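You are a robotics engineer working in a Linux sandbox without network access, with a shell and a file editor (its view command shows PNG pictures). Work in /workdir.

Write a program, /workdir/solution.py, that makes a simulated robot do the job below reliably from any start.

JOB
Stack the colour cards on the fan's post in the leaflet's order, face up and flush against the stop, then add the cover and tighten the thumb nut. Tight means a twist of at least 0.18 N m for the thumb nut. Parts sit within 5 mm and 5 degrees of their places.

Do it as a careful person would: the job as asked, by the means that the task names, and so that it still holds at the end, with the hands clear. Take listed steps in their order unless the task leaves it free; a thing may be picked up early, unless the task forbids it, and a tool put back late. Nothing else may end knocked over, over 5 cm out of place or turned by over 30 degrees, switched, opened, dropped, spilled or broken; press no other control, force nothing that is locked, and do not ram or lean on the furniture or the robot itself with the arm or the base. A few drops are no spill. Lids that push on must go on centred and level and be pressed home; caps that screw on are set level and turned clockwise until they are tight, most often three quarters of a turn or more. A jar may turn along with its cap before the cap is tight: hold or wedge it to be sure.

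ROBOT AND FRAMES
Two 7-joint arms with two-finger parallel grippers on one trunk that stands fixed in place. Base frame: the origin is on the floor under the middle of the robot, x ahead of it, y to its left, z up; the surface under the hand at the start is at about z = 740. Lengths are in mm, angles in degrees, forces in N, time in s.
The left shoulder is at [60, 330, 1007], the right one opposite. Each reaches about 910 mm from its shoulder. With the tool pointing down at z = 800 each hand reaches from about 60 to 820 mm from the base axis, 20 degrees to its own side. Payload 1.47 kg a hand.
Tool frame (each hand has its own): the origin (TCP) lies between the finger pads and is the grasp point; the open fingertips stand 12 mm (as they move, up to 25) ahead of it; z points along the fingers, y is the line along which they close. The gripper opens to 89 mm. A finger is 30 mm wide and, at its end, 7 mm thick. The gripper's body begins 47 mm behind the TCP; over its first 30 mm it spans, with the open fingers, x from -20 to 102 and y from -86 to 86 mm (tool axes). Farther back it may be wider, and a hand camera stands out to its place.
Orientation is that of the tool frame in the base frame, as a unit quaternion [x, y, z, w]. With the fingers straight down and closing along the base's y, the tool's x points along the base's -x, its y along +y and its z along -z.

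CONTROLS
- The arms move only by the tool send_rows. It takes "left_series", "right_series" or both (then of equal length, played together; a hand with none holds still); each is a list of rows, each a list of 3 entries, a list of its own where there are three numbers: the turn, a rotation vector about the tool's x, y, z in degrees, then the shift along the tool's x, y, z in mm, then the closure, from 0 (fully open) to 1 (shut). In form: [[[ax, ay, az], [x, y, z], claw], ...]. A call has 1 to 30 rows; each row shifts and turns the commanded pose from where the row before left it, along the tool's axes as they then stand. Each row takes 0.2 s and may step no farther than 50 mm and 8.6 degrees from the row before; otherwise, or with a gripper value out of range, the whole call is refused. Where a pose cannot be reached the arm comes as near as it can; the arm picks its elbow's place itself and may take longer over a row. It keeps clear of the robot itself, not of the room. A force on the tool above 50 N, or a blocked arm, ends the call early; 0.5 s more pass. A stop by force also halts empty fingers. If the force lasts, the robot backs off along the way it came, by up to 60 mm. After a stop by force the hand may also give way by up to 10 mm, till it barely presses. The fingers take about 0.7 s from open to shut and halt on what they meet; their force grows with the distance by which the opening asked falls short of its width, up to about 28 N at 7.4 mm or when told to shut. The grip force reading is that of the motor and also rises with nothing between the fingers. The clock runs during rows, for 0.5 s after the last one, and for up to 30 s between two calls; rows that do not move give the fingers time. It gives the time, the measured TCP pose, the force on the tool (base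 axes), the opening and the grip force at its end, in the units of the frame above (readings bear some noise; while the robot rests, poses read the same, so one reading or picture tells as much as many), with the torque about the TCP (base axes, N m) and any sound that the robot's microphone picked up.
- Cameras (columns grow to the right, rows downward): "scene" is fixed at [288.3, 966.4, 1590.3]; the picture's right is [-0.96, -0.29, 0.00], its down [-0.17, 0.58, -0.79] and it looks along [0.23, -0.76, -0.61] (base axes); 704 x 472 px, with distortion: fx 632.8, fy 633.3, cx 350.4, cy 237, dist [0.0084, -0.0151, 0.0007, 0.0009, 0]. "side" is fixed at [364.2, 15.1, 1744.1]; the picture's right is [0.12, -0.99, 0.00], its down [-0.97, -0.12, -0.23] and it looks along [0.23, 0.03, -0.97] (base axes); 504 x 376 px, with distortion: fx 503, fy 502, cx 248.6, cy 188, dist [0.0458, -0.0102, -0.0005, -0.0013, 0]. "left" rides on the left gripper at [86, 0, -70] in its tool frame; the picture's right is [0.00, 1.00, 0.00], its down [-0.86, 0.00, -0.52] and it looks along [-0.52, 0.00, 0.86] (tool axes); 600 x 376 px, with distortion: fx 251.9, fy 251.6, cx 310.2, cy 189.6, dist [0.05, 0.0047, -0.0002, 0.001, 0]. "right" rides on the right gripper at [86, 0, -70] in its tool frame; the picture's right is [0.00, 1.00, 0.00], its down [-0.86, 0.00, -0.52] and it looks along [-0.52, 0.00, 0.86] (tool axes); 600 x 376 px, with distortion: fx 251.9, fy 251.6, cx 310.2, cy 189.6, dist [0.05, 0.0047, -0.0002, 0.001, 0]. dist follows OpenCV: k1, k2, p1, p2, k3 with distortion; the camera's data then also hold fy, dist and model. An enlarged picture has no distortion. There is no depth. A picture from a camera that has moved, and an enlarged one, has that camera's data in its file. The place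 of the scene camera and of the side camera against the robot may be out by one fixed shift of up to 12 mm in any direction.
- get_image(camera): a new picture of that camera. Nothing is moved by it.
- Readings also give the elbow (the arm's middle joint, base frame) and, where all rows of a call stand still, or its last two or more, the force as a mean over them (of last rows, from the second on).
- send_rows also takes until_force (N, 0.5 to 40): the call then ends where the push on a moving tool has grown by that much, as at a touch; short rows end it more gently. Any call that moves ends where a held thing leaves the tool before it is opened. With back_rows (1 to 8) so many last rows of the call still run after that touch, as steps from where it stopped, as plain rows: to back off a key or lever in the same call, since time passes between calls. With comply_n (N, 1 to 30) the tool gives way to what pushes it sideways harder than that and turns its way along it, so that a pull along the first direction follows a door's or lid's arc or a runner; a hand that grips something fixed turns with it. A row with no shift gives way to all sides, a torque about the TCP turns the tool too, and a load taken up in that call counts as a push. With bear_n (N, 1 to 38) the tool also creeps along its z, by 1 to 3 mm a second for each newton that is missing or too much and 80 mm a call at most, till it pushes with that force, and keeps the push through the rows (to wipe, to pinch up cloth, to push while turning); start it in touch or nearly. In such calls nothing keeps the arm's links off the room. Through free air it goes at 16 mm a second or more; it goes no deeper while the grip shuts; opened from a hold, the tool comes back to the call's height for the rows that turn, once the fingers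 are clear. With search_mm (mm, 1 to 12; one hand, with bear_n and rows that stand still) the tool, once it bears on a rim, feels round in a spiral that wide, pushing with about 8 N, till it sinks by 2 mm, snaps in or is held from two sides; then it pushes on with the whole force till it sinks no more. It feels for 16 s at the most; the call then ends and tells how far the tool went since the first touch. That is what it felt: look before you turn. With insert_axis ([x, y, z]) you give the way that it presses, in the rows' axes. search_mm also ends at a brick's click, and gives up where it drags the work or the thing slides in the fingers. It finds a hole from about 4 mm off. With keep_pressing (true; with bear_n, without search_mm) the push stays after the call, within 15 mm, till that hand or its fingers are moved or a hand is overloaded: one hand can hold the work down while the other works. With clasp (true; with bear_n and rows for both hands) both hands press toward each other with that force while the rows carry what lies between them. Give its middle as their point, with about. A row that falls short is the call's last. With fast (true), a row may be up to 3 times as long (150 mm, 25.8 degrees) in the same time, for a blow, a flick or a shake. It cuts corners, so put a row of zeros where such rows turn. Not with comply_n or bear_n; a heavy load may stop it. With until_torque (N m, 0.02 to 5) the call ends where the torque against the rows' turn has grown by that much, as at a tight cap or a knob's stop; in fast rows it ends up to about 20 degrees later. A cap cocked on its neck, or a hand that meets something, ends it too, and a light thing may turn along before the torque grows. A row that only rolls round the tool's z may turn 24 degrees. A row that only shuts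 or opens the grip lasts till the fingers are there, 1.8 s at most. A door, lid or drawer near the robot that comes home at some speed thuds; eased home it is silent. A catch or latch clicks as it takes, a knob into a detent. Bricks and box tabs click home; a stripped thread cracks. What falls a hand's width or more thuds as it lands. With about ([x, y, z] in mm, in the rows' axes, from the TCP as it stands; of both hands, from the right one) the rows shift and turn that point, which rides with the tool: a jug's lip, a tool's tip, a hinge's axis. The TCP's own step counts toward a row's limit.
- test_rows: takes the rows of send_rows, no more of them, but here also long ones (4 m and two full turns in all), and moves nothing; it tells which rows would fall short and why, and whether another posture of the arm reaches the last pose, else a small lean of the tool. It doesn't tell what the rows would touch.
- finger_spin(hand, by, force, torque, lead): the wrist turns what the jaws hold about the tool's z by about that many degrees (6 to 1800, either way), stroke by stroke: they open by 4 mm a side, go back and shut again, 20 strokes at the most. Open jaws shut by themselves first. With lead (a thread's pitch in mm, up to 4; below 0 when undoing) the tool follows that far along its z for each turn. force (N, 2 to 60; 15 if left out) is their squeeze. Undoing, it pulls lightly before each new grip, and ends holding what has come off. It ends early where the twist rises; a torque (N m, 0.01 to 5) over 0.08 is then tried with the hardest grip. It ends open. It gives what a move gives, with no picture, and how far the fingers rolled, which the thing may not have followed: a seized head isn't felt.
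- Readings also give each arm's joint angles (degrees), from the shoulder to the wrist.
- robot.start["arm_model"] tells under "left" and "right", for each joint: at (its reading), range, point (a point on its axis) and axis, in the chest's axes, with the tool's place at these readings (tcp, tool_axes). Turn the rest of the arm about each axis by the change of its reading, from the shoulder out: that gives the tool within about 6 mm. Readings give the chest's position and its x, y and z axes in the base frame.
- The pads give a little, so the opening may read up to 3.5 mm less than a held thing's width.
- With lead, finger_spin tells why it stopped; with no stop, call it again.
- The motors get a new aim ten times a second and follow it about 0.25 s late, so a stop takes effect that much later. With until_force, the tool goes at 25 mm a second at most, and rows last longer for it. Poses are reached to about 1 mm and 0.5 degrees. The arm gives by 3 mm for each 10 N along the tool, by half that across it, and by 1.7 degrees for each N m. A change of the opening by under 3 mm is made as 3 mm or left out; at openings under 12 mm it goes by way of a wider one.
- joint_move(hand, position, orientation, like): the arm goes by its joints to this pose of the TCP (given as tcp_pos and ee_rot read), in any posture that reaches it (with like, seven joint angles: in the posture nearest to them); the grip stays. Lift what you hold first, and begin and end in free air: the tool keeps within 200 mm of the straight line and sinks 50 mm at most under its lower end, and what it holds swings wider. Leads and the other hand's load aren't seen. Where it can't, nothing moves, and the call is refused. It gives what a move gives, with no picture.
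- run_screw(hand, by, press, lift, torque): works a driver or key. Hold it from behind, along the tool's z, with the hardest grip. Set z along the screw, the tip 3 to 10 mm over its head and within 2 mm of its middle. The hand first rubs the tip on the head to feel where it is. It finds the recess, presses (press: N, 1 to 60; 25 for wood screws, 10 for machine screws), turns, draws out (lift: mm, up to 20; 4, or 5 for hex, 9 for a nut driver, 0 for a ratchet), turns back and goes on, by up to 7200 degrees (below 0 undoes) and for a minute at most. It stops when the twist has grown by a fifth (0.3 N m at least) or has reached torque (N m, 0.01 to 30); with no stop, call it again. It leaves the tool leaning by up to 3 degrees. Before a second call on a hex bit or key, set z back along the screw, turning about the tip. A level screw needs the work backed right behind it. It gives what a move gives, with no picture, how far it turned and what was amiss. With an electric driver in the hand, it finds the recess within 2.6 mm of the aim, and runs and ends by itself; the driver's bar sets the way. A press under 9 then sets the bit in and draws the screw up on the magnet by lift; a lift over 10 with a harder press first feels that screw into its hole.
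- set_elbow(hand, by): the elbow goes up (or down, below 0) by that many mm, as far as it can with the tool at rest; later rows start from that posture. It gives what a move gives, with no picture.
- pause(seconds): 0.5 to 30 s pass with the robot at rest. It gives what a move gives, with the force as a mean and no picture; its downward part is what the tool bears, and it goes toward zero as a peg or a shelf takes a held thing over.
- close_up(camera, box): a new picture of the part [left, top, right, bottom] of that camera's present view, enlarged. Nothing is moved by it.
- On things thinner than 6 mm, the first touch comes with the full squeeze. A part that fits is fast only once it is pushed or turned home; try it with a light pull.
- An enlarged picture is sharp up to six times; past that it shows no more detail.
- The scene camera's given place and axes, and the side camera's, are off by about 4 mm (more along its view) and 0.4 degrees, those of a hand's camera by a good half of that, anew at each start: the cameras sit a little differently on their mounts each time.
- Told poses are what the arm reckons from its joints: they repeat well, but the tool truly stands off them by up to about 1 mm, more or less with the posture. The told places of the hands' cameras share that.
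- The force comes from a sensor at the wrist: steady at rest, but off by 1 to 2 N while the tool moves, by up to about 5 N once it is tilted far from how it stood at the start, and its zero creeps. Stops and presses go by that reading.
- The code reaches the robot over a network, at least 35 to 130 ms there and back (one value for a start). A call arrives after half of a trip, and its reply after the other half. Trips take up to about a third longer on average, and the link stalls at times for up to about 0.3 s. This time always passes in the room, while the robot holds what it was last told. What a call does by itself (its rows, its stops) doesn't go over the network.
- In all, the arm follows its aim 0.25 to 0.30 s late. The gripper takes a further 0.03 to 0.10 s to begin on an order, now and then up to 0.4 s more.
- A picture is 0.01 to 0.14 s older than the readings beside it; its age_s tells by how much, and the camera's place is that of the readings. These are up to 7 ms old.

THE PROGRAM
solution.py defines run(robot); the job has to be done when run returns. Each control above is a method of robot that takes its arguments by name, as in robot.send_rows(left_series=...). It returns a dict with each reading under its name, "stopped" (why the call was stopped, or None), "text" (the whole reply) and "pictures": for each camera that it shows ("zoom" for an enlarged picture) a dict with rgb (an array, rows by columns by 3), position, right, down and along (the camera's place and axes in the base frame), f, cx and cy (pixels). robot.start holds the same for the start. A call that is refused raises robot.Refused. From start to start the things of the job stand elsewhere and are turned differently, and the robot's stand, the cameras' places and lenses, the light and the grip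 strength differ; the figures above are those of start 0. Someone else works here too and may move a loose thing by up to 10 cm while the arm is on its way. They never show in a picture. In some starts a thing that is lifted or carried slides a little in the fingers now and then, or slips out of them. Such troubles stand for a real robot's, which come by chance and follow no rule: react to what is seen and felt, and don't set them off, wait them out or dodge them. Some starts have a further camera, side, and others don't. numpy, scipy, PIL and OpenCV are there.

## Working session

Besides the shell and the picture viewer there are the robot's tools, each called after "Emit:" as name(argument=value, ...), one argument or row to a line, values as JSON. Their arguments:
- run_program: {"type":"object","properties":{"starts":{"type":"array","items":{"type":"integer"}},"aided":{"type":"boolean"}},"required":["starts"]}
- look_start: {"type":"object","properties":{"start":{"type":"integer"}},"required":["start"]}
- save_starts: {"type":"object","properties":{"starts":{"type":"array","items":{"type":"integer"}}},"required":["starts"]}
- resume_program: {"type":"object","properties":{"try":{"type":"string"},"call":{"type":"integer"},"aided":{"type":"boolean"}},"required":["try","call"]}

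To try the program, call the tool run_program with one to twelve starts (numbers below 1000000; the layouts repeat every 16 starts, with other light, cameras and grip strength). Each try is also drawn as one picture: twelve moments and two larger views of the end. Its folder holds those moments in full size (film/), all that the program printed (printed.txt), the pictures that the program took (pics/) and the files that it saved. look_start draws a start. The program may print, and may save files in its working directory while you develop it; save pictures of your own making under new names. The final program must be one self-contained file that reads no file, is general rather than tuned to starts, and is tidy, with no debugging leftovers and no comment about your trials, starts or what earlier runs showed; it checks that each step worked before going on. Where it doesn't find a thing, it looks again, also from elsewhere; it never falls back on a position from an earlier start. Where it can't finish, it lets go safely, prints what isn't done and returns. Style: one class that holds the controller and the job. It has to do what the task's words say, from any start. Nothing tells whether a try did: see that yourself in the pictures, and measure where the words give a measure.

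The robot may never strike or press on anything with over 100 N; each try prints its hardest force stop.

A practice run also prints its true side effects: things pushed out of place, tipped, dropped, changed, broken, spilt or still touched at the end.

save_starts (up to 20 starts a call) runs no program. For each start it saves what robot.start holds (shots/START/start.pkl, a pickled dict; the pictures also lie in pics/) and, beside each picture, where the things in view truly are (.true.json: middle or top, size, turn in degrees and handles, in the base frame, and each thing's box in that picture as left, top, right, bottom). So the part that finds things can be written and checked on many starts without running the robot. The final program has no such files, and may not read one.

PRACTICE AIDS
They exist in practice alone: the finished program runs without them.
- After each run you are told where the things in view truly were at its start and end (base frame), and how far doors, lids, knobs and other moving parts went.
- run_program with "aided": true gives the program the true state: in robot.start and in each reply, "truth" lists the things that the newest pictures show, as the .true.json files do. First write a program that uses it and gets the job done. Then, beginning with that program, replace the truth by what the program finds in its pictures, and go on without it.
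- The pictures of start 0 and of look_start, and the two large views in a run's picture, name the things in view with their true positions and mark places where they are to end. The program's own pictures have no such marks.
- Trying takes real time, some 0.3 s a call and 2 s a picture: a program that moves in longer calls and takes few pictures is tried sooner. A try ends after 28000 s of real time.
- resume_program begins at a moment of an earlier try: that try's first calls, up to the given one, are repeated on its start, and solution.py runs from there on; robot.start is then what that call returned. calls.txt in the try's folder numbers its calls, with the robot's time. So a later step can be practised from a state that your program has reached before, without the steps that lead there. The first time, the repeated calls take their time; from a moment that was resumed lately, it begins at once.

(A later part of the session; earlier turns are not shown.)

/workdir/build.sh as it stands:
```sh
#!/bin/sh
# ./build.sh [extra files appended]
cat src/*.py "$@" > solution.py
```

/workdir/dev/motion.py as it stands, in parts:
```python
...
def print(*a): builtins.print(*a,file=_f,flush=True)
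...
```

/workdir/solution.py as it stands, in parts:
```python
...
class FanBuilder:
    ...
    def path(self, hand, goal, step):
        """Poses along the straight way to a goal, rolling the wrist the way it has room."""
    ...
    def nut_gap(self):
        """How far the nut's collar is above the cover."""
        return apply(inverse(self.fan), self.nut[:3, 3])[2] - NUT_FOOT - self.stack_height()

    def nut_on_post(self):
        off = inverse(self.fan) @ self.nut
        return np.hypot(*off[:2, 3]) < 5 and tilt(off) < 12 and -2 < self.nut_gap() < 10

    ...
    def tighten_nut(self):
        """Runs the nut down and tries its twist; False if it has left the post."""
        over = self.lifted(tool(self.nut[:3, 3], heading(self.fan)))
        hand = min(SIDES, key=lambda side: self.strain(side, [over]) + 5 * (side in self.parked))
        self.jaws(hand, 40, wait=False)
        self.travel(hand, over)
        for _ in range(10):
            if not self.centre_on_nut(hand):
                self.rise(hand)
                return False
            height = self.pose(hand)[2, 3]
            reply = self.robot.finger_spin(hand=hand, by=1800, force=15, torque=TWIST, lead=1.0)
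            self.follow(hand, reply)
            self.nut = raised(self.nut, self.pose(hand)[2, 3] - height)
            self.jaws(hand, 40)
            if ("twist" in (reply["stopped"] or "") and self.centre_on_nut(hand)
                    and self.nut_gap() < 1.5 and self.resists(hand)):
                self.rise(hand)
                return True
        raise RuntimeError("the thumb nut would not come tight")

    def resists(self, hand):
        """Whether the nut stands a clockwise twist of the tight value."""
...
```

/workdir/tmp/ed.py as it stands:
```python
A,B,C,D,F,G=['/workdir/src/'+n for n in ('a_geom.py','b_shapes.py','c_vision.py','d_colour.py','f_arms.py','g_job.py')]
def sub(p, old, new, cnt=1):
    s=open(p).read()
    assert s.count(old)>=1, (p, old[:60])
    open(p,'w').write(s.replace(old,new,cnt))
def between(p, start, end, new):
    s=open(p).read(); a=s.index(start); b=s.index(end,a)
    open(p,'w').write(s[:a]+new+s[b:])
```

```bash
cd /workdir; cut -c1-230 runs/039_start77/out.txt | sed -n 1,75p
```

```text
fetch_nut [] t=402
 find_nut [0] t=402
  #0 right
   #1 right zoom
   .fit_nut -> fit<503.9 -93.4 761.0 h-0.0 t0.4> s0.93 [1.  0.7 0.  0. ] v1.00
  spot_nut[right pic [500.33  -9.31]] -> True
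  nut_grip[0] -> [left <503.9 -93.4 780.2 h89.9 t180.0>]
   #2 left zoom
   #3 left zoom
   .fit_nut -> fit<504.2 -93.0 760.7 h0.2 t1.1> s0.94 [0.97 0.85 0.   0.  ] v1.00
  measure_nut[left <503.9 -93.4 780.2 h89.9 t180.0>] -> True nut<504.2 -93.0 760.7 h0.2 t1.1> gap -44.6 TRUE nut [504.0, -94.0, 759.0] y93.0 t0
 find_nut -> None nut<504.2 -93.0 760.7 h0.2 t1.1> gap -44.6 TRUE nut [504.0, -94.0, 759.0] y93.0 t0
 nut_grip[0] -> [left <504.2 -93.0 779.9 h89.9 t180.0>]
 take_nut[left <504.2 -93.0 779.9 h89.9 t180.0>] -> <0.6 0.9 20.1 h89.7 t178.9>
 start_nut [left <0.6 0.9 20.1 h89.7 t178.9>] t=440
   #4 left zoom
   .best_fit -> fit<580.4 80.3 760.8 h89.9 t0.0> s0.98 [0.97 1.   0.   0.  ] v1.00
  sight_post[left] -> True fan<580.4 80.3 760.8 h89.9 t0.0> TRUE back [581.0, 20.0, 779.0] y-90.0 t0
   #5 left zoom
   .best_fit -> fit<579.3 80.0 828.2 h0.3 t1.5> s0.90 [0.98 0.95 0.   0.  ] v0.77
  nut_in_hand[left <0.6 0.9 20.1 h89.7 t178.9>] -> <0.4 0.1 19.8 h89.7 t178.6>
   #6 left zoom
   .best_fit -> fit<580.8 80.2 811.6 h-71.5 t0.7> s0.89 [0.96 1.   0.   0.  ] v0.76
  nut_in_hand[left <0.4 0.1 19.8 h89.7 t178.6>] -> <0.2 -0.1 19.6 h89.7 t179.5>
  gap seen 6.3  TRUE nut [580.0, 80.0, 809.0] y21.0 t0  TRUE back [581.0, 20.0, 779.0] y-90.0 t0
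   #7 left zoom
   .best_fit -> fit<579.3 80.7 760.8 h89.9 t0.0> s0.99 [0.98 1.   0.   0.  ] v1.00
  sight_post[left] -> True fan<579.3 80.7 760.8 h89.9 t0.0> TRUE back [580.0, 20.0, 779.0] y-90.0 t0
   #8 left zoom
   .best_fit -> fit<578.9 79.9 826.5 h0.0 t0.8> s0.85 [0.96 0.85 0.   0.  ] v0.76
  nut_in_hand[left <0.2 -0.1 19.6 h89.7 t179.5>] -> <0.1 -0.1 19.8 h89.7 t179.2>
   #9 left zoom
   .best_fit -> fit<579.9 80.8 811.3 h-71.5 t0.3> s0.92 [1. 1. 0. 0.] v0.76
  nut_in_hand[left <0.1 -0.1 19.8 h89.7 t179.2>] -> <-0.0 -0.3 19.5 h89.7 t179.6>
  gap seen 6.0  TRUE nut [580.0, 80.0, 809.0] y21.0 t0  TRUE back [580.0, 20.0, 779.0] y-90.0 t0
   #10 left zoom
   .best_fit -> fit<579.5 80.9 760.8 h89.9 t0.0> s0.97 [0.96 1.   0.   0.  ] v1.00
  sight_post[left] -> True fan<579.5 80.9 760.8 h89.9 t0.0> TRUE back [580.0, 21.0, 779.0] y-90.0 t0
   #11 left zoom
   .best_fit -> fit<578.8 81.0 826.2 h-0.1 t1.0> s0.90 [1.  0.9 0.  0. ] v0.77
  nut_in_hand[left <-0.0 -0.3 19.5 h89.7 t179.6>] -> <-0.0 -0.2 20.2 h89.7 t179.4>
   #12 left zoom
   .best_fit -> fit<580.4 80.8 811.3 h-71.7 t0.5> s0.91 [0.98 1.   0.   0.  ] v0.77
  nut_in_hand[left <-0.0 -0.2 20.2 h89.7 t179.4>] -> <-0.1 -0.1 19.5 h89.7 t179.5>
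  gap seen 6.0  TRUE nut [580.0, 80.0, 809.0] y21.0 t0  TRUE back [580.0, 20.0, 779.0] y-90.0 t0
 start_nut -> True nut<580.4 80.8 811.3 h-71.7 t0.5> gap 6.0 TRUE nut [580.0, 80.0, 810.0] y21.0 t0
fetch_nut -> None
@@ fetch_nut calls=54
square_stack [] t=474
 pinch[-50 -0.5 43] -> 43.2
 pinch[-124 3.5 44] -> 47.3
square_stack -> None
@@ square_stack calls=69
tighten_nut [] t=499
  #13 right zoom
  .best_fit -> fit<579.5 81.1 811.8 h-71.7 t0.2> s0.94 [0.99 0.8  0.   0.  ] v1.00
 centre_on_nut[right] -> True nut<579.5 81.1 811.8 h-71.7 t0.2> gap 6.5 TRUE nut [580.0, 80.0, 810.0] y21.0 t0
 spin 568.9 None 1120.0 7 [581.0, 80.8, 827.8] [0.1, 0.3, 0.2]
  #14 right zoom
  .best_fit -> fit<580.0 80.6 809.1 h-71.7 t0.2> s0.96 [1.   0.85 0.   0.  ] v1.00
 centre_on_nut[right] -> True nut<580.0 80.6 809.1 h-71.7 t0.2> gap 3.8 TRUE nut [580.0, 80.0, 806.0] y-18.0 t0
 spin 633.6 None 900.0 6 [581.3, 80.9, 827.2] [0.2, 0.4, 0.0]
  #15 right zoom
  .best_fit -> fit<579.9 80.9 806.8 h-71.7 t0.4> s0.95 [0.99 0.85 0.   0.  ] v1.00
 centre_on_nut[right] -> True nut<579.9 80.9 806.8 h-71.7 t0.4> gap 1.5 TRUE nut [580.0, 80.0, 804.0] y162.0 t0
 spin 662.6 the twist at the wrist rose to the torque asked for 99.0 3 [578.8, 81.8, 825.4] [0.3, 0.4, 0.2]
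  #16 right zoom
  .best_fit -> fit<579.5 81.1 806.8 h-71.7 t0.3> s0.97 [0.98 0.92 0.   0.  ] v1.00
 centre_on_nut[right] -> True nut<579.5 81.1 806.8 h-71.7 t0.3> gap 1.5 TRUE nut [580.0, 81.0, 804.0] y59.0 t0
  ! 668.6 right at <579.2 81.5 825.9 h-10.2 t179.8> aim <579.2 81.3 826.0 h-48.5 t179.9> op 24.0 F [-0.7, 0.4, 0.2] stopped in row 3 (right hand): the torque grew by the amount asked; the commanded pose is now the measured one [] 
 resists[right] -> True
tighten_nut -> True
END t=676 calls=104 cpu=11
```

```bash
cd /workdir; python3 - <<'E'
import re,glob
fin=[];first=[]
for f in sorted(glob.glob('runs/03[123]*/out.txt')):
    g=re.findall(r'centre_on_nut\[(\w+)\] -> (\w+) .*? gap (\S+)',open(f).read())
    if g: print(f[5:18],[(x[0][0],x[1][0],float(x[2])) for x in g])
E
```

```text
031_start64/o [('r', 'T', 6.1), ('r', 'T', 2.3), ('r', 'T', -0.1), ('r', 'T', -0.2)]
031_start65/o [('r', 'T', 5.8), ('r', 'T', 2.3), ('r', 'T', -0.2), ('r', 'T', -0.0)]
031_start66/o [('l', 'T', 5.2), ('l', 'T', 1.7), ('l', 'T', -0.4), ('l', 'T', -0.8)]
031_start67/o [('r', 'T', 4.7), ('r', 'T', 2.3), ('r', 'T', 0.3)]
031_start68/o [('r', 'T', 5.3), ('r', 'T', 2.3), ('r', 'T', -0.1), ('r', 'T', -0.3)]
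031_start69/o [('l', 'T', 5.1), ('l', 'T', 2.5), ('l', 'T', 0.2), ('l', 'T', 0.4)]
031_start70/o [('l', 'T', 5.3), ('l', 'T', 2.1), ('l', 'T', 0.1), ('l', 'T', -0.4)]
031_start71/o [('r', 'T', 5.8), ('r', 'T', 2.1), ('r', 'T', 0.0), ('r', 'T', -0.2)]
031_start72/o [('r', 'T', 6.4), ('r', 'T', 2.3), ('r', 'T', -0.2), ('r', 'T', -0.3)]
031_start73/o [('r', 'T', 6.6), ('r', 'T', 3.6), ('r', 'T', 0.7)]
031_start74/o [('r', 'T', 5.4), ('r', 'T', 2.7), ('r', 'T', 0.1), ('r', 'T', -0.8)]
031_start75/o [('r', 'T', 5.4), ('r', 'T', 2.3), ('r', 'T', 0.3), ('r', 'T', -0.7)]
032_start110/ [('r', 'T', 6.9), ('r', 'T', 3.4), ('r', 'T', 1.4), ('r', 'T', 0.8)]
032_start76/o [('r', 'T', 5.3), ('r', 'T', 1.6), ('r', 'T', -0.2), ('r', 'T', -0.2)]
032_start77/o [('r', 'T', 6.5), ('r', 'T', 4.0), ('r', 'T', 1.2), ('r', 'T', 1.4)]
032_start78/o [('r', 'T', 6.3), ('r', 'T', 2.8), ('r', 'T', 0.7), ('r', 'T', 0.6)]
032_start79/o [('l', 'T', 5.4), ('l', 'T', 2.0), ('l', 'T', -0.2), ('l', 'T', -0.5)]
032_start80/o [('r', 'T', 4.7), ('r', 'T', 2.3), ('r', 'T', -0.3), ('r', 'T', -0.8)]
032_start83/o [('r', 'T', 6.3), ('r', 'T', 3.6), ('r', 'T', 0.7)]
032_start84/o [('r', 'T', 4.8), ('r', 'T', 2.3), ('r', 'T', 0.3)]
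032_start89/o [('r', 'T', 4.9), ('r', 'T', 2.2), ('r', 'F', 0.1), ('r', 'T', -0.3), ('r', 'T', -0.1)]
032_start90/o [('r', 'T', 5.4), ('r', 'T', 2.3), ('r', 'T', -0.0), ('r', 'T', -0.2)]
032_start94/o [('r', 'T', 5.3), ('r', 'T', 2.7), ('r', 'T', 0.4), ('r', 'T', -0.4)]
032_start95/o [('l', 'T', 5.4), ('l', 'T', 2.0), ('l', 'T', -0.4)]
033_start100/ [('r', 'T', 4.6), ('r', 'T', 1.6), ('r', 'T', -0.3), ('r', 'T', -0.5)]
033_start102/ [('l', 'T', 5.9), ('l', 'T', 1.4), ('l', 'T', -1.1), ('l', 'T', 0.1)]
033_start103/ [('r', 'T', 6.0), ('r', 'T', 2.3), ('r', 'T', 0.7), ('r', 'T', -0.1)]
033_start104/ [('r', 'T', 4.0), ('r', 'T', 2.2), ('r', 'T', -0.4), ('r', 'T', -0.3)]
033_start105/ [('r', 'T', 5.5), ('r', 'T', 2.6), ('r', 'T', 0.3), ('r', 'T', 0.1)]
033_start107/ [('r', 'T', 5.3), ('r', 'T', 3.2), ('r', 'T', 0.9), ('r', 'T', 0.3)]
033_start96/o [('r', 'T', 5.1), ('r', 'T', 2.0), ('r', 'T', -1.2), ('r', 'T', -0.9)]
033_start97/o [('r', 'T', 5.7), ('r', 'T', 2.5), ('r', 'T', 0.1), ('r', 'T', -0.2)]
033_start98/o [('l', 'T', 5.9), ('l', 'T', 1.5), ('l', 'T', -0.4), ('l', 'T', 0.2)]
033_start99/o [('r', 'T', 5.2), ('r', 'T', 2.8), ('r', 'T', 0.4), ('r', 'T', -0.3)]
```

```bash
cd /workdir; python3 - <<'E'
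import sys; sys.path.insert(0,'tmp')
from ed import *
sub(G,"and self.nut_gap() < 1.5 and self.resists(hand)","and self.nut_gap() < 2.7 and self.resists(hand)")
sub(G,"and -2 < self.nut_gap() < 10","and -3 < self.nut_gap() < 10")
E
awk 'length>100{print FILENAME": "FNR}' src/*.py; cp -r src tmp/src_040; ./build.sh dev/debug.py; python3 -c "import ast;ast.parse(open('solution.py').read())"
```

```text
(no output)
```

Emit:
run_program(
  starts=[112,113,114,115,116,117,118,119,120,121,122,123],
)

```text
start 112: the program ran to its end; ended at 667 s after 391 calls; force stops 0; side effects: none; picture: runs/040_start112/film.png
truly, at the start (base frame, mm): blue colour card middle [554.0, -205.0, 763.0], turned -90.0 degrees; teal colour card middle [626.0, 245.0, 763.0], turned -90.0 degrees; green colour card middle [698.0, -205.0, 763.0], turned -90.0 degrees; yellow colour card middle [482.0, 245.0, 763.0], turned -90.0 degrees; orange colour card middle [698.0, 245.0, 763.0], turned -90.0 degrees; red colour card middle [626.0, -205.0, 763.0], turned -90.0 degrees; pink colour card middle [554.0, 245.0, 763.0], turned -90.0 degrees; grey colour card middle [482.0, -205.0, 763.0], turned -90.0 degrees; fan cover middle [685.0, 20.0, 763.0], turned -90.0 degrees; thumb nut middle [512.0, 49.0, 759.0], turned -96.0 degrees; fan back middle [580.0, 20.0, 779.0], turned -90.0 degrees; colour fan board middle [590.0, 20.0, 750.0], turned -90.0 degrees
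truly, at the end (base frame, mm): blue colour card middle [580.0, 20.0, 763.0], turned -90.0 degrees; teal colour card middle [580.0, 21.0, 767.0], turned -90.0 degrees; green colour card middle [580.0, 20.0, 771.0], turned -90.0 degrees; yellow colour card middle [580.0, 21.0, 775.0], turned -90.0 degrees; orange colour card middle [580.0, 21.0, 779.0], turned -90.0 degrees; red colour card middle [580.0, 21.0, 783.0], turned -90.0 degrees; pink colour card middle [580.0, 21.0, 787.0], turned -90.0 degrees; grey colour card middle [580.0, 21.0, 791.0], turned -90.0 degrees; fan cover middle [580.0, 20.0, 795.0], turned -90.0 degrees; thumb nut middle [580.0, 80.0, 804.0], turned -127.0 degrees; grey t-shirt middle [552.0, 548.0, 781.0], its own corners (two of the hem, then the upper outer ends) [[684.0, 547.0, 743.0], [537.0, 524.0, 742.0], [649.0, 653.0, 741.0], [637.0, 482.0, 741.0]], the middle of its top edge [423.0, 573.0, 747.0], 13% lying open; fan back middle [580.0, 20.0, 779.0], turned -90.0 degrees

start 113: the program ran to its end; ended at 632 s after 381 calls; force stops 0; side effects: none; picture: runs/040_start113/film.png
truly, at the start (base frame, mm): blue colour card middle [504.0, -305.0, 763.0], turned -90.0 degrees; teal colour card middle [576.0, 145.0, 763.0], turned -90.0 degrees; green colour card middle [648.0, -305.0, 763.0], turned -90.0 degrees; yellow colour card middle [432.0, 145.0, 763.0], turned -90.0 degrees; orange colour card middle [648.0, 145.0, 763.0], turned -90.0 degrees; red colour card middle [576.0, -305.0, 763.0], turned -90.0 degrees; pink colour card middle [504.0, 145.0, 763.0], turned -90.0 degrees; grey colour card middle [432.0, -305.0, 763.0], turned -90.0 degrees; fan cover middle [635.0, -80.0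, 763.0], turned -90.0 degrees; thumb nut middle [451.0, -187.0, 759.0], turned -114.0 degrees; fan back middle [530.0, -80.0, 779.0], turned -90.0 degrees; colour fan board middle [540.0, -80.0, 750.0], turned -90.0 degrees; grey t-shirt middle [502.0, 448.0, 781.0], its own corners (two of the hem, then the upper outer ends) [[634.0, 447.0, 743.0], [487.0, 424.0, 742.0], [599.0, 553.0, 741.0], [588.0, 382.0, 741.0]], the middle of its top edge [373.0, 473.0, 747.0], 13% lying open
truly, at the end (base frame, mm): blue colour card middle [530.0, -81.0, 763.0], turned -90.0 degrees; teal colour card middle [531.0, -81.0, 767.0], turned -90.0 degrees; green colour card middle [531.0, -81.0, 771.0], turned -90.0 degrees; yellow colour card middle [531.0, -81.0, 775.0], turned -90.0 degrees; orange colour card middle [531.0, -81.0, 779.0], turned -90.0 degrees; red colour card middle [531.0, -81.0, 783.0], turned -90.0 degrees; pink colour card middle [531.0, -81.0, 787.0], turned -90.0 degrees; grey colour card middle [531.0, -81.0, 791.0], turned -90.0 degrees; fan cover middle [531.0, -81.0, 795.0], turned -90.0 degrees; thumb nut middle [531.0, -20.0, 804.0], turned -156.0 degrees; grey t-shirt middle [502.0, 448.0, 781.0], its own corners (two of the hem, then the upper outer ends) [[634.0, 447.0, 743.0], [487.0, 424.0, 742.0], [599.0, 553.0, 741.0], [588.0, 382.0, 741.0]], the middle of its top edge [373.0, 473.0, 747.0], 13% lying open; fan back middle [531.0, -80.0, 779.0], turned -90.0 degrees; colour fan board middle [540.0, -80.0, 750.0], turned -90.0 degrees

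start 114: the program ran to its end; ended at 670 s after 412 calls; force stops 0; side effects: none; picture: runs/040_start114/film.png
truly, at the start (base frame, mm): blue colour card middle [604.0, -155.0, 763.0], turned -90.0 degrees; teal colour card middle [676.0, 295.0, 763.0], turned -90.0 degrees; green colour card middle [748.0, -155.0, 763.0], turned -90.0 degrees; yellow colour card middle [532.0, 295.0, 763.0], turned -90.0 degrees; orange colour card middle [748.0, 295.0, 763.0], turned -90.0 degrees; red colour card middle [676.0, -155.0, 763.0], turned -90.0 degrees; pink colour card middle [604.0, 295.0, 763.0], turned -90.0 degrees; grey colour card middle [532.0, -155.0, 763.0], turned -90.0 degrees; fan cover middle [735.0, 70.0, 763.0], turned -90.0 degrees; thumb nut middle [499.0, 86.0, 759.0], turned 139.0 degrees; grey t-shirt middle [602.0, 598.0, 781.0], its own corners (two of the hem, then the upper outer ends) [[734.0, 597.0, 743.0], [587.0, 574.0, 742.0], [699.0, 703.0, 741.0], [687.0, 532.0, 741.0]], the middle of its top edge [473.0, 623.0, 747.0], 13% lying open; fan back middle [630.0, 70.0, 779.0], turned -90.0 degrees; colour fan board middle [640.0, 70.0, 750.0], turned -90.0 degrees; leaflet middle [938.0, 187.0, 873.0], turned -94.0 degrees
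truly, at the end (base frame, mm): blue colour card middle [630.0, 70.0, 763.0], turned -90.0 degrees; teal colour card middle [630.0, 70.0, 767.0], turned -90.0 degrees; green colour card middle [630.0, 70.0, 771.0], turned -90.0 degrees; yellow colour card middle [630.0, 70.0, 775.0], turned -90.0 degrees; orange colour card middle [630.0, 70.0, 779.0], turned -90.0 degrees; red colour card middle [630.0, 71.0, 783.0], turned -90.0 degrees; pink colour card middle [630.0, 70.0, 787.0], turned -90.0 degrees; grey colour card middle [630.0, 70.0, 791.0], turned -90.0 degrees; fan cover middle [630.0, 70.0, 795.0], turned -90.0 degrees; thumb nut middle [630.0, 130.0, 804.0], turned 110.0 degrees; grey t-shirt middle [602.0, 598.0, 781.0], its own corners (two of the hem, then the upper outer ends) [[734.0, 597.0, 743.0], [587.0, 574.0, 742.0], [699.0, 703.0, 741.0], [687.0, 532.0, 741.0]], the middle of its top edge [473.0, 623.0, 747.0], 13% lying open

start 115: the program ran to its end; ended at 716 s after 413 calls; force stops 0; side effects: none; picture: runs/040_start115/film.png
truly, at the start (base frame, mm): blue colour card middle [504.0, -205.0, 763.0], turned -90.0 degrees; teal colour card middle [576.0, 245.0, 763.0], turned -90.0 degrees; green colour card middle [648.0, -205.0, 763.0], turned -90.0 degrees; yellow colour card middle [432.0, 245.0, 763.0], turned -90.0 degrees; orange colour card middle [648.0, 245.0, 763.0], turned -90.0 degrees; red colour card middle [576.0, -205.0, 763.0], turned -90.0 degrees; pink colour card middle [504.0, 245.0, 763.0], turned -90.0 degrees; grey colour card middle [432.0, -205.0, 763.0], turned -90.0 degrees; fan cover middle [635.0, 20.0, 763.0], turned -90.0 degrees; thumb nut middle [379.0, -25.0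, 750.0], turned -32.0 degrees; fan back middle [530.0, 20.0, 779.0], turned -90.0 degrees; colour fan board middle [540.0, 20.0, 750.0], turned -90.0 degrees
truly, at the end (base frame, mm): blue colour card middle [531.0, 19.0, 763.0], turned -89.0 degrees; teal colour card middle [531.0, 19.0, 767.0], turned -89.0 degrees; green colour card middle [531.0, 19.0, 771.0], turned -89.0 degrees; yellow colour card middle [531.0, 20.0, 775.0], turned -89.0 degrees; orange colour card middle [531.0, 19.0, 779.0], turned -89.0 degrees; red colour card middle [531.0, 19.0, 783.0], turned -89.0 degrees; pink colour card middle [531.0, 19.0, 787.0], turned -89.0 degrees; grey colour card middle [531.0, 19.0, 791.0], turned -89.0 degrees; fan cover middle [532.0, 19.0, 795.0], turned -89.0 degrees; thumb nut middle [530.0, 80.0, 804.0], turned 78.0 degrees; grey t-shirt middle [502.0, 548.0, 781.0], its own corners (two of the hem, then the upper outer ends) [[634.0, 547.0, 743.0], [487.0, 524.0, 742.0], [599.0, 653.0, 741.0], [587.0, 482.0, 741.0]], the middle of its top edge [373.0, 573.0, 747.0], 13% lying open; fan back middle [531.0, 20.0, 779.0], turned -90.0 degrees; colour fan board middle [540.0, 20.0, 750.0], turned -90.0 degrees

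start 116: the program ran to its end; ended at 706 s after 413 calls; force stops 0; side effects: none; picture: runs/040_start116/film.png
truly, at the start (base frame, mm): blue colour card middle [604.0, -205.0, 763.0], turned -90.0 degrees; teal colour card middle [676.0, 245.0, 763.0], turned -90.0 degrees; green colour card middle [748.0, -205.0, 763.0], turned -90.0 degrees; yellow colour card middle [532.0, 245.0, 763.0], turned -90.0 degrees; orange colour card middle [748.0, 245.0, 763.0], turned -90.0 degrees; red colour card middle [676.0, -205.0, 763.0], turned -90.0 degrees; pink colour card middle [604.0, 245.0, 763.0], turned -90.0 degrees; grey colour card middle [532.0, -205.0, 763.0], turned -90.0 degrees; fan cover middle [735.0, 20.0, 763.0], turned -90.0 degrees; thumb nut middle [564.0, -77.0, 759.0], turned 54.0 degrees; fan back middle [630.0, 20.0, 779.0], turned -90.0 degrees; colour fan board middle [640.0, 20.0, 750.0], turned -90.0 degrees
truly, at the end (base frame, mm): blue colour card middle [631.0, 20.0, 763.0], turned -90.0 degrees; teal colour card middle [631.0, 19.0, 767.0], turned -90.0 degrees; green colour card middle [631.0, 20.0, 771.0], turned -90.0 degrees; yellow colour card middle [630.0, 19.0, 775.0], turned -90.0 degrees; orange colour card middle [631.0, 20.0, 779.0], turned -90.0 degrees; red colour card middle [631.0, 20.0, 783.0], turned -90.0 degrees; pink colour card middle [631.0, 20.0, 787.0], turned -90.0 degrees; grey colour card middle [631.0, 20.0, 791.0], turned -90.0 degrees; fan cover middle [631.0, 19.0, 795.0], turned -90.0 degrees; thumb nut middle [630.0, 80.0, 804.0], turned 36.0 degrees; grey t-shirt middle [602.0, 548.0, 781.0], its own corners (two of the hem, then the upper outer ends) [[734.0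, 547.0, 743.0], [587.0, 524.0, 742.0], [699.0, 653.0, 741.0], [687.0, 482.0, 741.0]], the middle of its top edge [473.0, 573.0, 747.0], 13% lying open

start 117: the program ran to its end; ended at 610 s after 378 calls; force stops 0; side effects: none; picture: runs/040_start117/film.png
truly, at the start (base frame, mm): blue colour card middle [604.0, -105.0, 763.0], turned -90.0 degrees; teal colour card middle [676.0, 345.0, 763.0], turned -90.0 degrees; green colour card middle [748.0, -105.0, 763.0], turned -90.0 degrees; yellow colour card middle [532.0, 345.0, 763.0], turned -90.0 degrees; orange colour card middle [748.0, 345.0, 763.0], turned -90.0 degrees; red colour card middle [676.0, -105.0, 763.0], turned -90.0 degrees; pink colour card middle [604.0, 345.0, 763.0], turned -90.0 degrees; grey colour card middle [532.0, -105.0, 763.0], turned -90.0 degrees; fan cover middle [735.0, 120.0, 763.0], turned -90.0 degrees; thumb nut middle [496.0, 60.0, 759.0], turned 10.0 degrees; fan back middle [630.0, 120.0, 779.0], turned -90.0 degrees; colour fan board middle [640.0, 120.0, 750.0], turned -90.0 degrees
truly, at the end (base frame, mm): blue colour card middle [630.0, 120.0, 763.0], turned -90.0 degrees; teal colour card middle [630.0, 120.0, 767.0], turned -90.0 degrees; green colour card middle [630.0, 121.0, 771.0], turned -90.0 degrees; yellow colour card middle [630.0, 120.0, 775.0], turned -90.0 degrees; orange colour card middle [630.0, 120.0, 779.0], turned -90.0 degrees; red colour card middle [630.0, 120.0, 783.0], turned -90.0 degrees; pink colour card middle [630.0, 120.0, 787.0], turned -90.0 degrees; grey colour card middle [630.0, 120.0, 791.0], turned -90.0 degrees; fan cover middle [631.0, 120.0, 795.0], turned -90.0 degrees; thumb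 nut middle [630.0, 180.0, 804.0], turned -15.0 degrees; grey t-shirt middle [603.0, 648.0, 781.0], its own corners (two of the hem, then the upper outer ends) [[734.0, 647.0, 743.0], [587.0, 624.0, 742.0], [700.0, 752.0, 741.0], [688.0, 581.0, 741.0]], the middle of its top edge [473.0, 673.0, 747.0], 13% lying open
truly, parts that move: brown mailer right inner wall turns from 90 (shut) to 0 (open) degrees: 0 at the start, 0 to 0 on the way, 0 at the end

start 118: the program ran to its end; ended at 632 s after 373 calls; force stops 0; side effects: none; picture: runs/040_start118/film.png
truly, at the start (base frame, mm): blue colour card middle [454.0, -155.0, 763.0], turned -90.0 degrees; teal colour card middle [526.0, 295.0, 763.0], turned -90.0 degrees; green colour card middle [598.0, -155.0, 763.0], turned -90.0 degrees; yellow colour card middle [382.0, 295.0, 763.0], turned -90.0 degrees; orange colour card middle [598.0, 295.0, 763.0], turned -90.0 degrees; red colour card middle [526.0, -155.0, 763.0], turned -90.0 degrees; pink colour card middle [454.0, 295.0, 763.0], turned -90.0 degrees; grey colour card middle [382.0, -155.0, 763.0], turned -90.0 degrees; fan cover middle [585.0, 70.0, 763.0], turned -90.0 degrees; thumb nut middle [348.0, 13.0, 759.0], turned -142.0 degrees; fan back middle [480.0, 70.0, 779.0], turned -90.0 degrees; colour fan board middle [490.0, 70.0, 750.0], turned -90.0 degrees; leaflet middle [774.0, -19.0, 873.0], turned -85.0 degrees
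truly, at the end (base frame, mm): blue colour card middle [480.0, 70.0, 763.0], turned -90.0 degrees; teal colour card middle [480.0, 70.0, 767.0], turned -90.0 degrees; green colour card middle [480.0, 71.0, 771.0], turned -90.0 degrees; yellow colour card middle [480.0, 71.0, 775.0], turned -90.0 degrees; orange colour card middle [480.0, 71.0, 779.0], turned -90.0 degrees; red colour card middle [480.0, 71.0, 783.0], turned -90.0 degrees; pink colour card middle [480.0, 71.0, 787.0], turned -90.0 degrees; grey colour card middle [480.0, 71.0, 791.0], turned -90.0 degrees; fan cover middle [480.0, 71.0, 795.0], turned -90.0 degrees; thumb nut middle [480.0, 130.0, 804.0], turned -169.0 degrees; grey t-shirt middle [452.0, 598.0, 781.0], its own corners (two of the hem, then the upper outer ends) [[584.0, 597.0, 743.0], [437.0, 574.0, 742.0], [549.0, 703.0, 741.0], [537.0, 532.0, 741.0]], the middle of its top edge [323.0, 623.0, 747.0], 13% lying open; fan back middle [480.0, 70.0, 779.0], turned -90.0 degrees; colour fan board middle [490.0, 70.0, 750.0], turned -90.0 degrees; leaflet middle [774.0, -19.0, 873.0], turned -85.0 degrees

start 119: the program ran to its end; ended at 658 s after 396 calls; force stops 0; side effects: none; picture: runs/040_start119/film.png
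truly, at the start (base frame, mm): blue colour card middle [604.0, -255.0, 763.0], turned -90.0 degrees; teal colour card middle [676.0, 195.0, 763.0], turned -90.0 degrees; green colour card middle [748.0, -255.0, 763.0], turned -90.0 degrees; yellow colour card middle [532.0, 195.0, 763.0], turned -90.0 degrees; orange colour card middle [748.0, 195.0, 763.0], turned -90.0 degrees; red colour card middle [676.0, -255.0, 763.0], turned -90.0 degrees; pink colour card middle [604.0, 195.0, 763.0], turned -90.0 degrees; grey colour card middle [532.0, -255.0, 763.0], turned -90.0 degrees; fan cover middle [735.0, -30.0, 763.0], turned -90.0 degrees; thumb nut middle [506.0, -59.0, 759.0], turned 166.0 degrees; fan back middle [630.0, -30.0, 779.0], turned -90.0 degrees; colour fan board middle [640.0, -30.0, 750.0], turned -90.0 degrees
truly, at the end (base frame, mm): blue colour card middle [631.0, -31.0, 763.0], turned -90.0 degrees; teal colour card middle [631.0, -31.0, 767.0], turned -90.0 degrees; green colour card middle [631.0, -31.0, 771.0], turned -90.0 degrees; yellow colour card middle [631.0, -31.0, 775.0], turned -90.0 degrees; orange colour card middle [631.0, -31.0, 779.0], turned -90.0 degrees; red colour card middle [631.0, -31.0, 783.0], turned -90.0 degrees; pink colour card middle [631.0, -31.0, 787.0], turned -90.0 degrees; grey colour card middle [631.0, -31.0, 791.0], turned -90.0 degrees; fan cover middle [631.0, -31.0, 795.0], turned -90.0 degrees; thumb nut middle [631.0, 30.0, 804.0], turned 116.0 degrees; grey t-shirt middle [602.0, 498.0, 781.0], its own corners (two of the hem, then the upper outer ends) [[734.0, 497.0, 743.0], [587.0, 474.0, 742.0], [699.0, 603.0, 741.0], [687.0, 432.0, 741.0]], the middle of its top edge [473.0, 523.0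, 747.0], 13% lying open

start 120: the program ran to its end; ended at 690 s after 397 calls; force stops 0; side effects: none; picture: runs/040_start120/film.png
truly, at the start (base frame, mm): blue colour card middle [604.0, -205.0, 763.0], turned -90.0 degrees; teal colour card middle [676.0, 245.0, 763.0], turned -90.0 degrees; green colour card middle [748.0, -205.0, 763.0], turned -90.0 degrees; yellow colour card middle [532.0, 245.0, 763.0], turned -90.0 degrees; orange colour card middle [748.0, 245.0, 763.0], turned -90.0 degrees; red colour card middle [676.0, -205.0, 763.0], turned -90.0 degrees; pink colour card middle [604.0, 245.0, 763.0], turned -90.0 degrees; grey colour card middle [532.0, -205.0, 763.0], turned -90.0 degrees; fan cover middle [735.0, 20.0, 763.0], turned -90.0 degrees; thumb nut middle [512.0, -80.0, 759.0], turned 89.0 degrees; fan back middle [630.0, 20.0, 779.0], turned -90.0 degrees; colour fan board middle [640.0, 20.0, 750.0], turned -90.0 degrees
truly, at the end (base frame, mm): blue colour card middle [631.0, 19.0, 763.0], turned -90.0 degrees; teal colour card middle [631.0, 19.0, 767.0], turned -90.0 degrees; green colour card middle [631.0, 19.0, 771.0], turned -90.0 degrees; yellow colour card middle [631.0, 19.0, 775.0], turned -90.0 degrees; orange colour card middle [631.0, 19.0, 779.0], turned -90.0 degrees; red colour card middle [631.0, 19.0, 783.0], turned -90.0 degrees; pink colour card middle [631.0, 19.0, 787.0], turned -90.0 degrees; grey colour card middle [631.0, 20.0, 791.0], turned -89.0 degrees; fan cover middle [631.0, 20.0, 795.0], turned -90.0 degrees; thumb nut middle [630.0, 80.0, 804.0], turned 56.0 degrees; grey t-shirt middle [603.0, 548.0, 781.0], its own corners (two of the hem, then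 the upper outer ends) [[734.0, 547.0, 743.0], [587.0, 524.0, 742.0], [700.0, 652.0, 741.0], [688.0, 481.0, 741.0]], the middle of its top edge [473.0, 573.0, 747.0], 13% lying open

start 121: the program ran to its end; ended at 691 s after 401 calls; force stops 0; side effects: none; picture: runs/040_start121/film.png
truly, at the start (base frame, mm): blue colour card middle [554.0, -205.0, 763.0], turned -90.0 degrees; teal colour card middle [626.0, 245.0, 763.0], turned -90.0 degrees; green colour card middle [698.0, -205.0, 763.0], turned -90.0 degrees; yellow colour card middle [482.0, 245.0, 763.0], turned -90.0 degrees; orange colour card middle [698.0, 245.0, 763.0], turned -90.0 degrees; red colour card middle [626.0, -205.0, 763.0], turned -90.0 degrees; pink colour card middle [554.0, 245.0, 763.0], turned -90.0 degrees; grey colour card middle [482.0, -205.0, 763.0], turned -90.0 degrees; fan cover middle [685.0, 20.0, 763.0], turned -90.0 degrees; thumb nut middle [455.0, 39.0, 759.0], turned 159.0 degrees; fan back middle [580.0, 20.0, 779.0], turned -90.0 degrees; colour fan board middle [590.0, 20.0, 750.0], turned -90.0 degrees
truly, at the end (base frame, mm): blue colour card middle [580.0, 20.0, 763.0], turned -90.0 degrees; teal colour card middle [580.0, 20.0, 767.0], turned -90.0 degrees; green colour card middle [580.0, 19.0, 771.0], turned -90.0 degrees; yellow colour card middle [580.0, 20.0, 775.0], turned -90.0 degrees; orange colour card middle [580.0, 20.0, 779.0], turned -90.0 degrees; red colour card middle [580.0, 20.0, 783.0], turned -90.0 degrees; pink colour card middle [580.0, 20.0, 787.0], turned -90.0 degrees; grey colour card middle [580.0, 20.0, 791.0], turned -90.0 degrees; fan cover middle [580.0, 20.0, 795.0], turned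 -90.0 degrees; thumb nut middle [580.0, 80.0, 804.0], turned 128.0 degrees; grey t-shirt middle [552.0, 548.0, 781.0], its own corners (two of the hem, then the upper outer ends) [[684.0, 547.0, 743.0], [537.0, 524.0, 742.0], [649.0, 653.0, 741.0], [637.0, 482.0, 741.0]], the middle of its top edge [423.0, 573.0, 747.0], 13% lying open; fan back middle [580.0, 20.0, 779.0], turned -90.0 degrees

start 122: the program ran to its end; ended at 640 s after 378 calls; force stops 0; side effects: none; picture: runs/040_start122/film.png
truly, at the start (base frame, mm): blue colour card middle [504.0, -305.0, 763.0], turned -90.0 degrees; teal colour card middle [576.0, 145.0, 763.0], turned -90.0 degrees; green colour card middle [648.0, -305.0, 763.0], turned -90.0 degrees; yellow colour card middle [432.0, 145.0, 763.0], turned -90.0 degrees; orange colour card middle [648.0, 145.0, 763.0], turned -90.0 degrees; red colour card middle [576.0, -305.0, 763.0], turned -90.0 degrees; pink colour card middle [504.0, 145.0, 763.0], turned -90.0 degrees; grey colour card middle [432.0, -305.0, 763.0], turned -90.0 degrees; fan cover middle [635.0, -80.0, 763.0], turned -90.0 degrees; thumb nut middle [425.0, -124.0, 759.0], turned 19.0 degrees; fan back middle [530.0, -80.0, 779.0], turned -90.0 degrees; colour fan board middle [540.0, -80.0, 750.0], turned -90.0 degrees; grey t-shirt middle [502.0, 448.0, 781.0], its own corners (two of the hem, then the upper outer ends) [[634.0, 447.0, 743.0], [487.0, 424.0, 742.0], [599.0, 553.0, 741.0], [588.0, 382.0, 741.0]], the middle of its top edge [373.0, 473.0, 747.0], 13% lying open
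truly, at the end (base frame, mm): blue colour card middle [530.0, -80.0, 763.0], turned -90.0 degrees; teal colour card middle [530.0, -80.0, 767.0], turned -90.0 degrees; green colour card middle [530.0, -80.0, 771.0], turned -90.0 degrees; yellow colour card middle [530.0, -80.0, 775.0], turned -90.0 degrees; orange colour card middle [530.0, -80.0, 779.0], turned -90.0 degrees; red colour card middle [530.0, -80.0, 783.0], turned -90.0 degrees; pink colour card middle [530.0, -80.0, 787.0], turned -90.0 degrees; grey colour card middle [530.0, -80.0, 791.0], turned -90.0 degrees; fan cover middle [531.0, -80.0, 795.0], turned -90.0 degrees; thumb nut middle [531.0, -20.0, 804.0], turned -19.0 degrees; grey t-shirt middle [502.0, 448.0, 781.0], its own corners (two of the hem, then the upper outer ends) [[634.0, 447.0, 743.0], [487.0, 424.0, 742.0], [599.0, 553.0, 741.0], [588.0, 382.0, 741.0]], the middle of its top edge [373.0, 473.0, 747.0], 13% lying open; fan back middle [531.0, -80.0, 779.0], turned -90.0 degrees; colour fan board middle [540.0, -80.0, 750.0], turned -90.0 degrees

start 123: the program ran to its end; ended at 598 s after 373 calls; force stops 0; side effects: none; picture: runs/040_start123/film.png
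truly, at the start (base frame, mm): blue colour card middle [504.0, -305.0, 763.0], turned -90.0 degrees; teal colour card middle [576.0, 145.0, 763.0], turned -90.0 degrees; green colour card middle [648.0, -305.0, 763.0], turned -90.0 degrees; yellow colour card middle [432.0, 145.0, 763.0], turned -90.0 degrees; orange colour card middle [648.0, 145.0, 763.0], turned -90.0 degrees; red colour card middle [576.0, -305.0, 763.0], turned -90.0 degrees; pink colour card middle [504.0, 145.0, 763.0], turned -90.0 degrees; grey colour card middle [432.0, -305.0, 763.0], turned -90.0 degrees; fan cover middle [635.0, -80.0, 763.0], turned -90.0 degrees; thumb nut middle [460.0, -103.0, 759.0], turned -93.0 degrees; fan back middle [530.0, -80.0, 779.0], turned -90.0 degrees; colour fan board middle [540.0, -80.0, 750.0], turned -90.0 degrees; grey t-shirt middle [502.0, 448.0, 781.0], its own corners (two of the hem, then the upper outer ends) [[634.0, 447.0, 743.0], [487.0, 424.0, 742.0], [599.0, 553.0, 741.0], [588.0, 382.0, 741.0]], the middle of its top edge [373.0, 473.0, 747.0], 13% lying open
truly, at the end (base frame, mm): blue colour card middle [531.0, -80.0, 763.0], turned -90.0 degrees; teal colour card middle [531.0, -80.0, 767.0], turned -90.0 degrees; green colour card middle [531.0, -80.0, 771.0], turned -90.0 degrees; yellow colour card middle [531.0, -80.0, 775.0], turned -90.0 degrees; orange colour card middle [531.0, -80.0, 779.0], turned -90.0 degrees; red colour card middle [531.0, -80.0, 783.0], turned -90.0 degrees; pink colour card middle [531.0, -80.0, 787.0], turned -90.0 degrees; grey colour card middle [531.0, -80.0, 791.0], turned -90.0 degrees; fan cover middle [531.0, -80.0, 795.0], turned -90.0 degrees; thumb nut middle [531.0, -20.0,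 804.0], turned -138.0 degrees; grey t-shirt middle [502.0, 448.0, 781.0], its own corners (two of the hem, then the upper outer ends) [[634.0, 447.0, 743.0], [487.0, 424.0, 742.0], [599.0, 553.0, 741.0], [588.0, 382.0, 741.0]], the middle of its top edge [373.0, 473.0, 747.0], 13% lying open; fan back middle [531.0, -80.0, 779.0], turned -90.0 degrees; colour fan board middle [540.0, -80.0, 750.0], turned -90.0 degrees
```

```bash
cd /workdir; ls runs | tail -14; cat tmp/summ.py | head -40; python3 tmp/summ.py runs/040_* | cut -c1-220; cat runs/040_*/printed.txt | head
```

```text
038_start101
039_start77
040_start112
040_start113
040_start114
040_start115
040_start116
040_start117
040_start118
040_start119
040_start120
040_start121
040_start122
040_start123
import sys,re
for run in sys.argv[1:]:
    T=open(run+'/out.txt').read().split('\n')
    c=lambda p: sum(bool(re.search(p,l)) for l in T)
    F=[max(abs(float(x)) for x in re.search(r'F \[([^\]]*)\]',l).group(1).split(',')) for l in T if l.strip().startswith('!')]
    m=[re.search(r'\] ([\d.e-]+)\]',l).group(1) for l in T if 'pair_up' in l]
    print(run[-11:],'drop',c('DROP'),'left',c('held thing left'),'findc',c(r'find_card \['),'room',c(r'make_room \['),'miss',c(r'take_card.*None$'),'post0',c('sight_post.*False'),'stack0',c('lies_on_stack.*False'),'grown',c('stack_has_grown'),'fan0',c('measure_fan.*False'),'nutf',c(r'find_nut \['),'nut0',c('measure_nut.*False'),'cen0',c('centre_on_nut.*False'),'pinch',c('pinch'),'block',c('blocked'),'short',c('short by'),'sheets',c('find_sheet'),'margin',m,'Fmax',max(F,default=0))
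40_start112 drop 0 left 0 findc 0 room 0 miss 0 post0 0 stack0 0 grown 0 fan0 0 nutf 1 nut0 0 cen0 0 pinch 4 block 0 short 0 sheets 2 margin ['0.0185'] Fmax 1.4
40_start113 drop 0 left 0 findc 0 room 0 miss 0 post0 0 stack0 0 grown 0 fan0 0 nutf 2 nut0 0 cen0 0 pinch 4 block 0 short 0 sheets 2 margin ['0.0196'] Fmax 0.9
40_start114 drop 0 left 0 findc 0 room 0 miss 0 post0 0 stack0 0 grown 0 fan0 0 nutf 2 nut0 0 cen0 0 pinch 4 block 0 short 0 sheets 2 margin ['0.013'] Fmax 0.7
40_start115 drop 0 left 0 findc 0 room 0 miss 0 post0 0 stack0 0 grown 0 fan0 0 nutf 2 nut0 0 cen0 0 pinch 4 block 0 short 0 sheets 2 margin ['0.0147'] Fmax 1.0
40_start116 drop 0 left 0 findc 0 room 0 miss 0 post0 0 stack0 0 grown 0 fan0 0 nutf 1 nut0 0 cen0 0 pinch 4 block 0 short 0 sheets 2 margin ['0.0185'] Fmax 0.8
40_start117 drop 0 left 0 findc 0 room 0 miss 0 post0 0 stack0 0 grown 0 fan0 0 nutf 1 nut0 0 cen0 0 pinch 4 block 0 short 0 sheets 2 margin ['0.0175'] Fmax 1.0
40_start118 drop 0 left 0 findc 0 room 0 miss 0 post0 0 stack0 0 grown 0 fan0 0 nutf 1 nut0 0 cen0 0 pinch 4 block 0 short 0 sheets 2 margin ['0.0183'] Fmax 1.2
40_start119 drop 0 left 0 findc 0 room 0 miss 0 post0 0 stack0 0 grown 0 fan0 0 nutf 1 nut0 0 cen0 0 pinch 4 block 0 short 0 sheets 2 margin ['0.0213'] Fmax 1.2
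40_start120 drop 0 left 0 findc 0 room 0 miss 0 post0 0 stack0 0 grown 0 fan0 0 nutf 1 nut0 0 cen0 0 pinch 4 block 0 short 0 sheets 2 margin ['0.0174'] Fmax 1.4
40_start121 drop 0 left 0 findc 0 room 0 miss 0 post0 0 stack0 0 grown 0 fan0 0 nutf 1 nut0 0 cen0 0 pinch 4 block 0 short 0 sheets 2 margin ['0.0174'] Fmax 0.7
40_start122 drop 0 left 0 findc 0 room 0 miss 0 post0 0 stack0 0 grown 0 fan0 0 nutf 1 nut0 0 cen0 0 pinch 4 block 0 short 0 sheets 2 margin ['0.0202'] Fmax 0.8
40_start123 drop 0 left 0 findc 0 room 0 miss 0 post0 0 stack0 0 grown 0 fan0 0 nutf 1 nut0 0 cen0 0 pinch 4 block 0 short 0 sheets 2 margin ['0.0225'] Fmax 0.7
```

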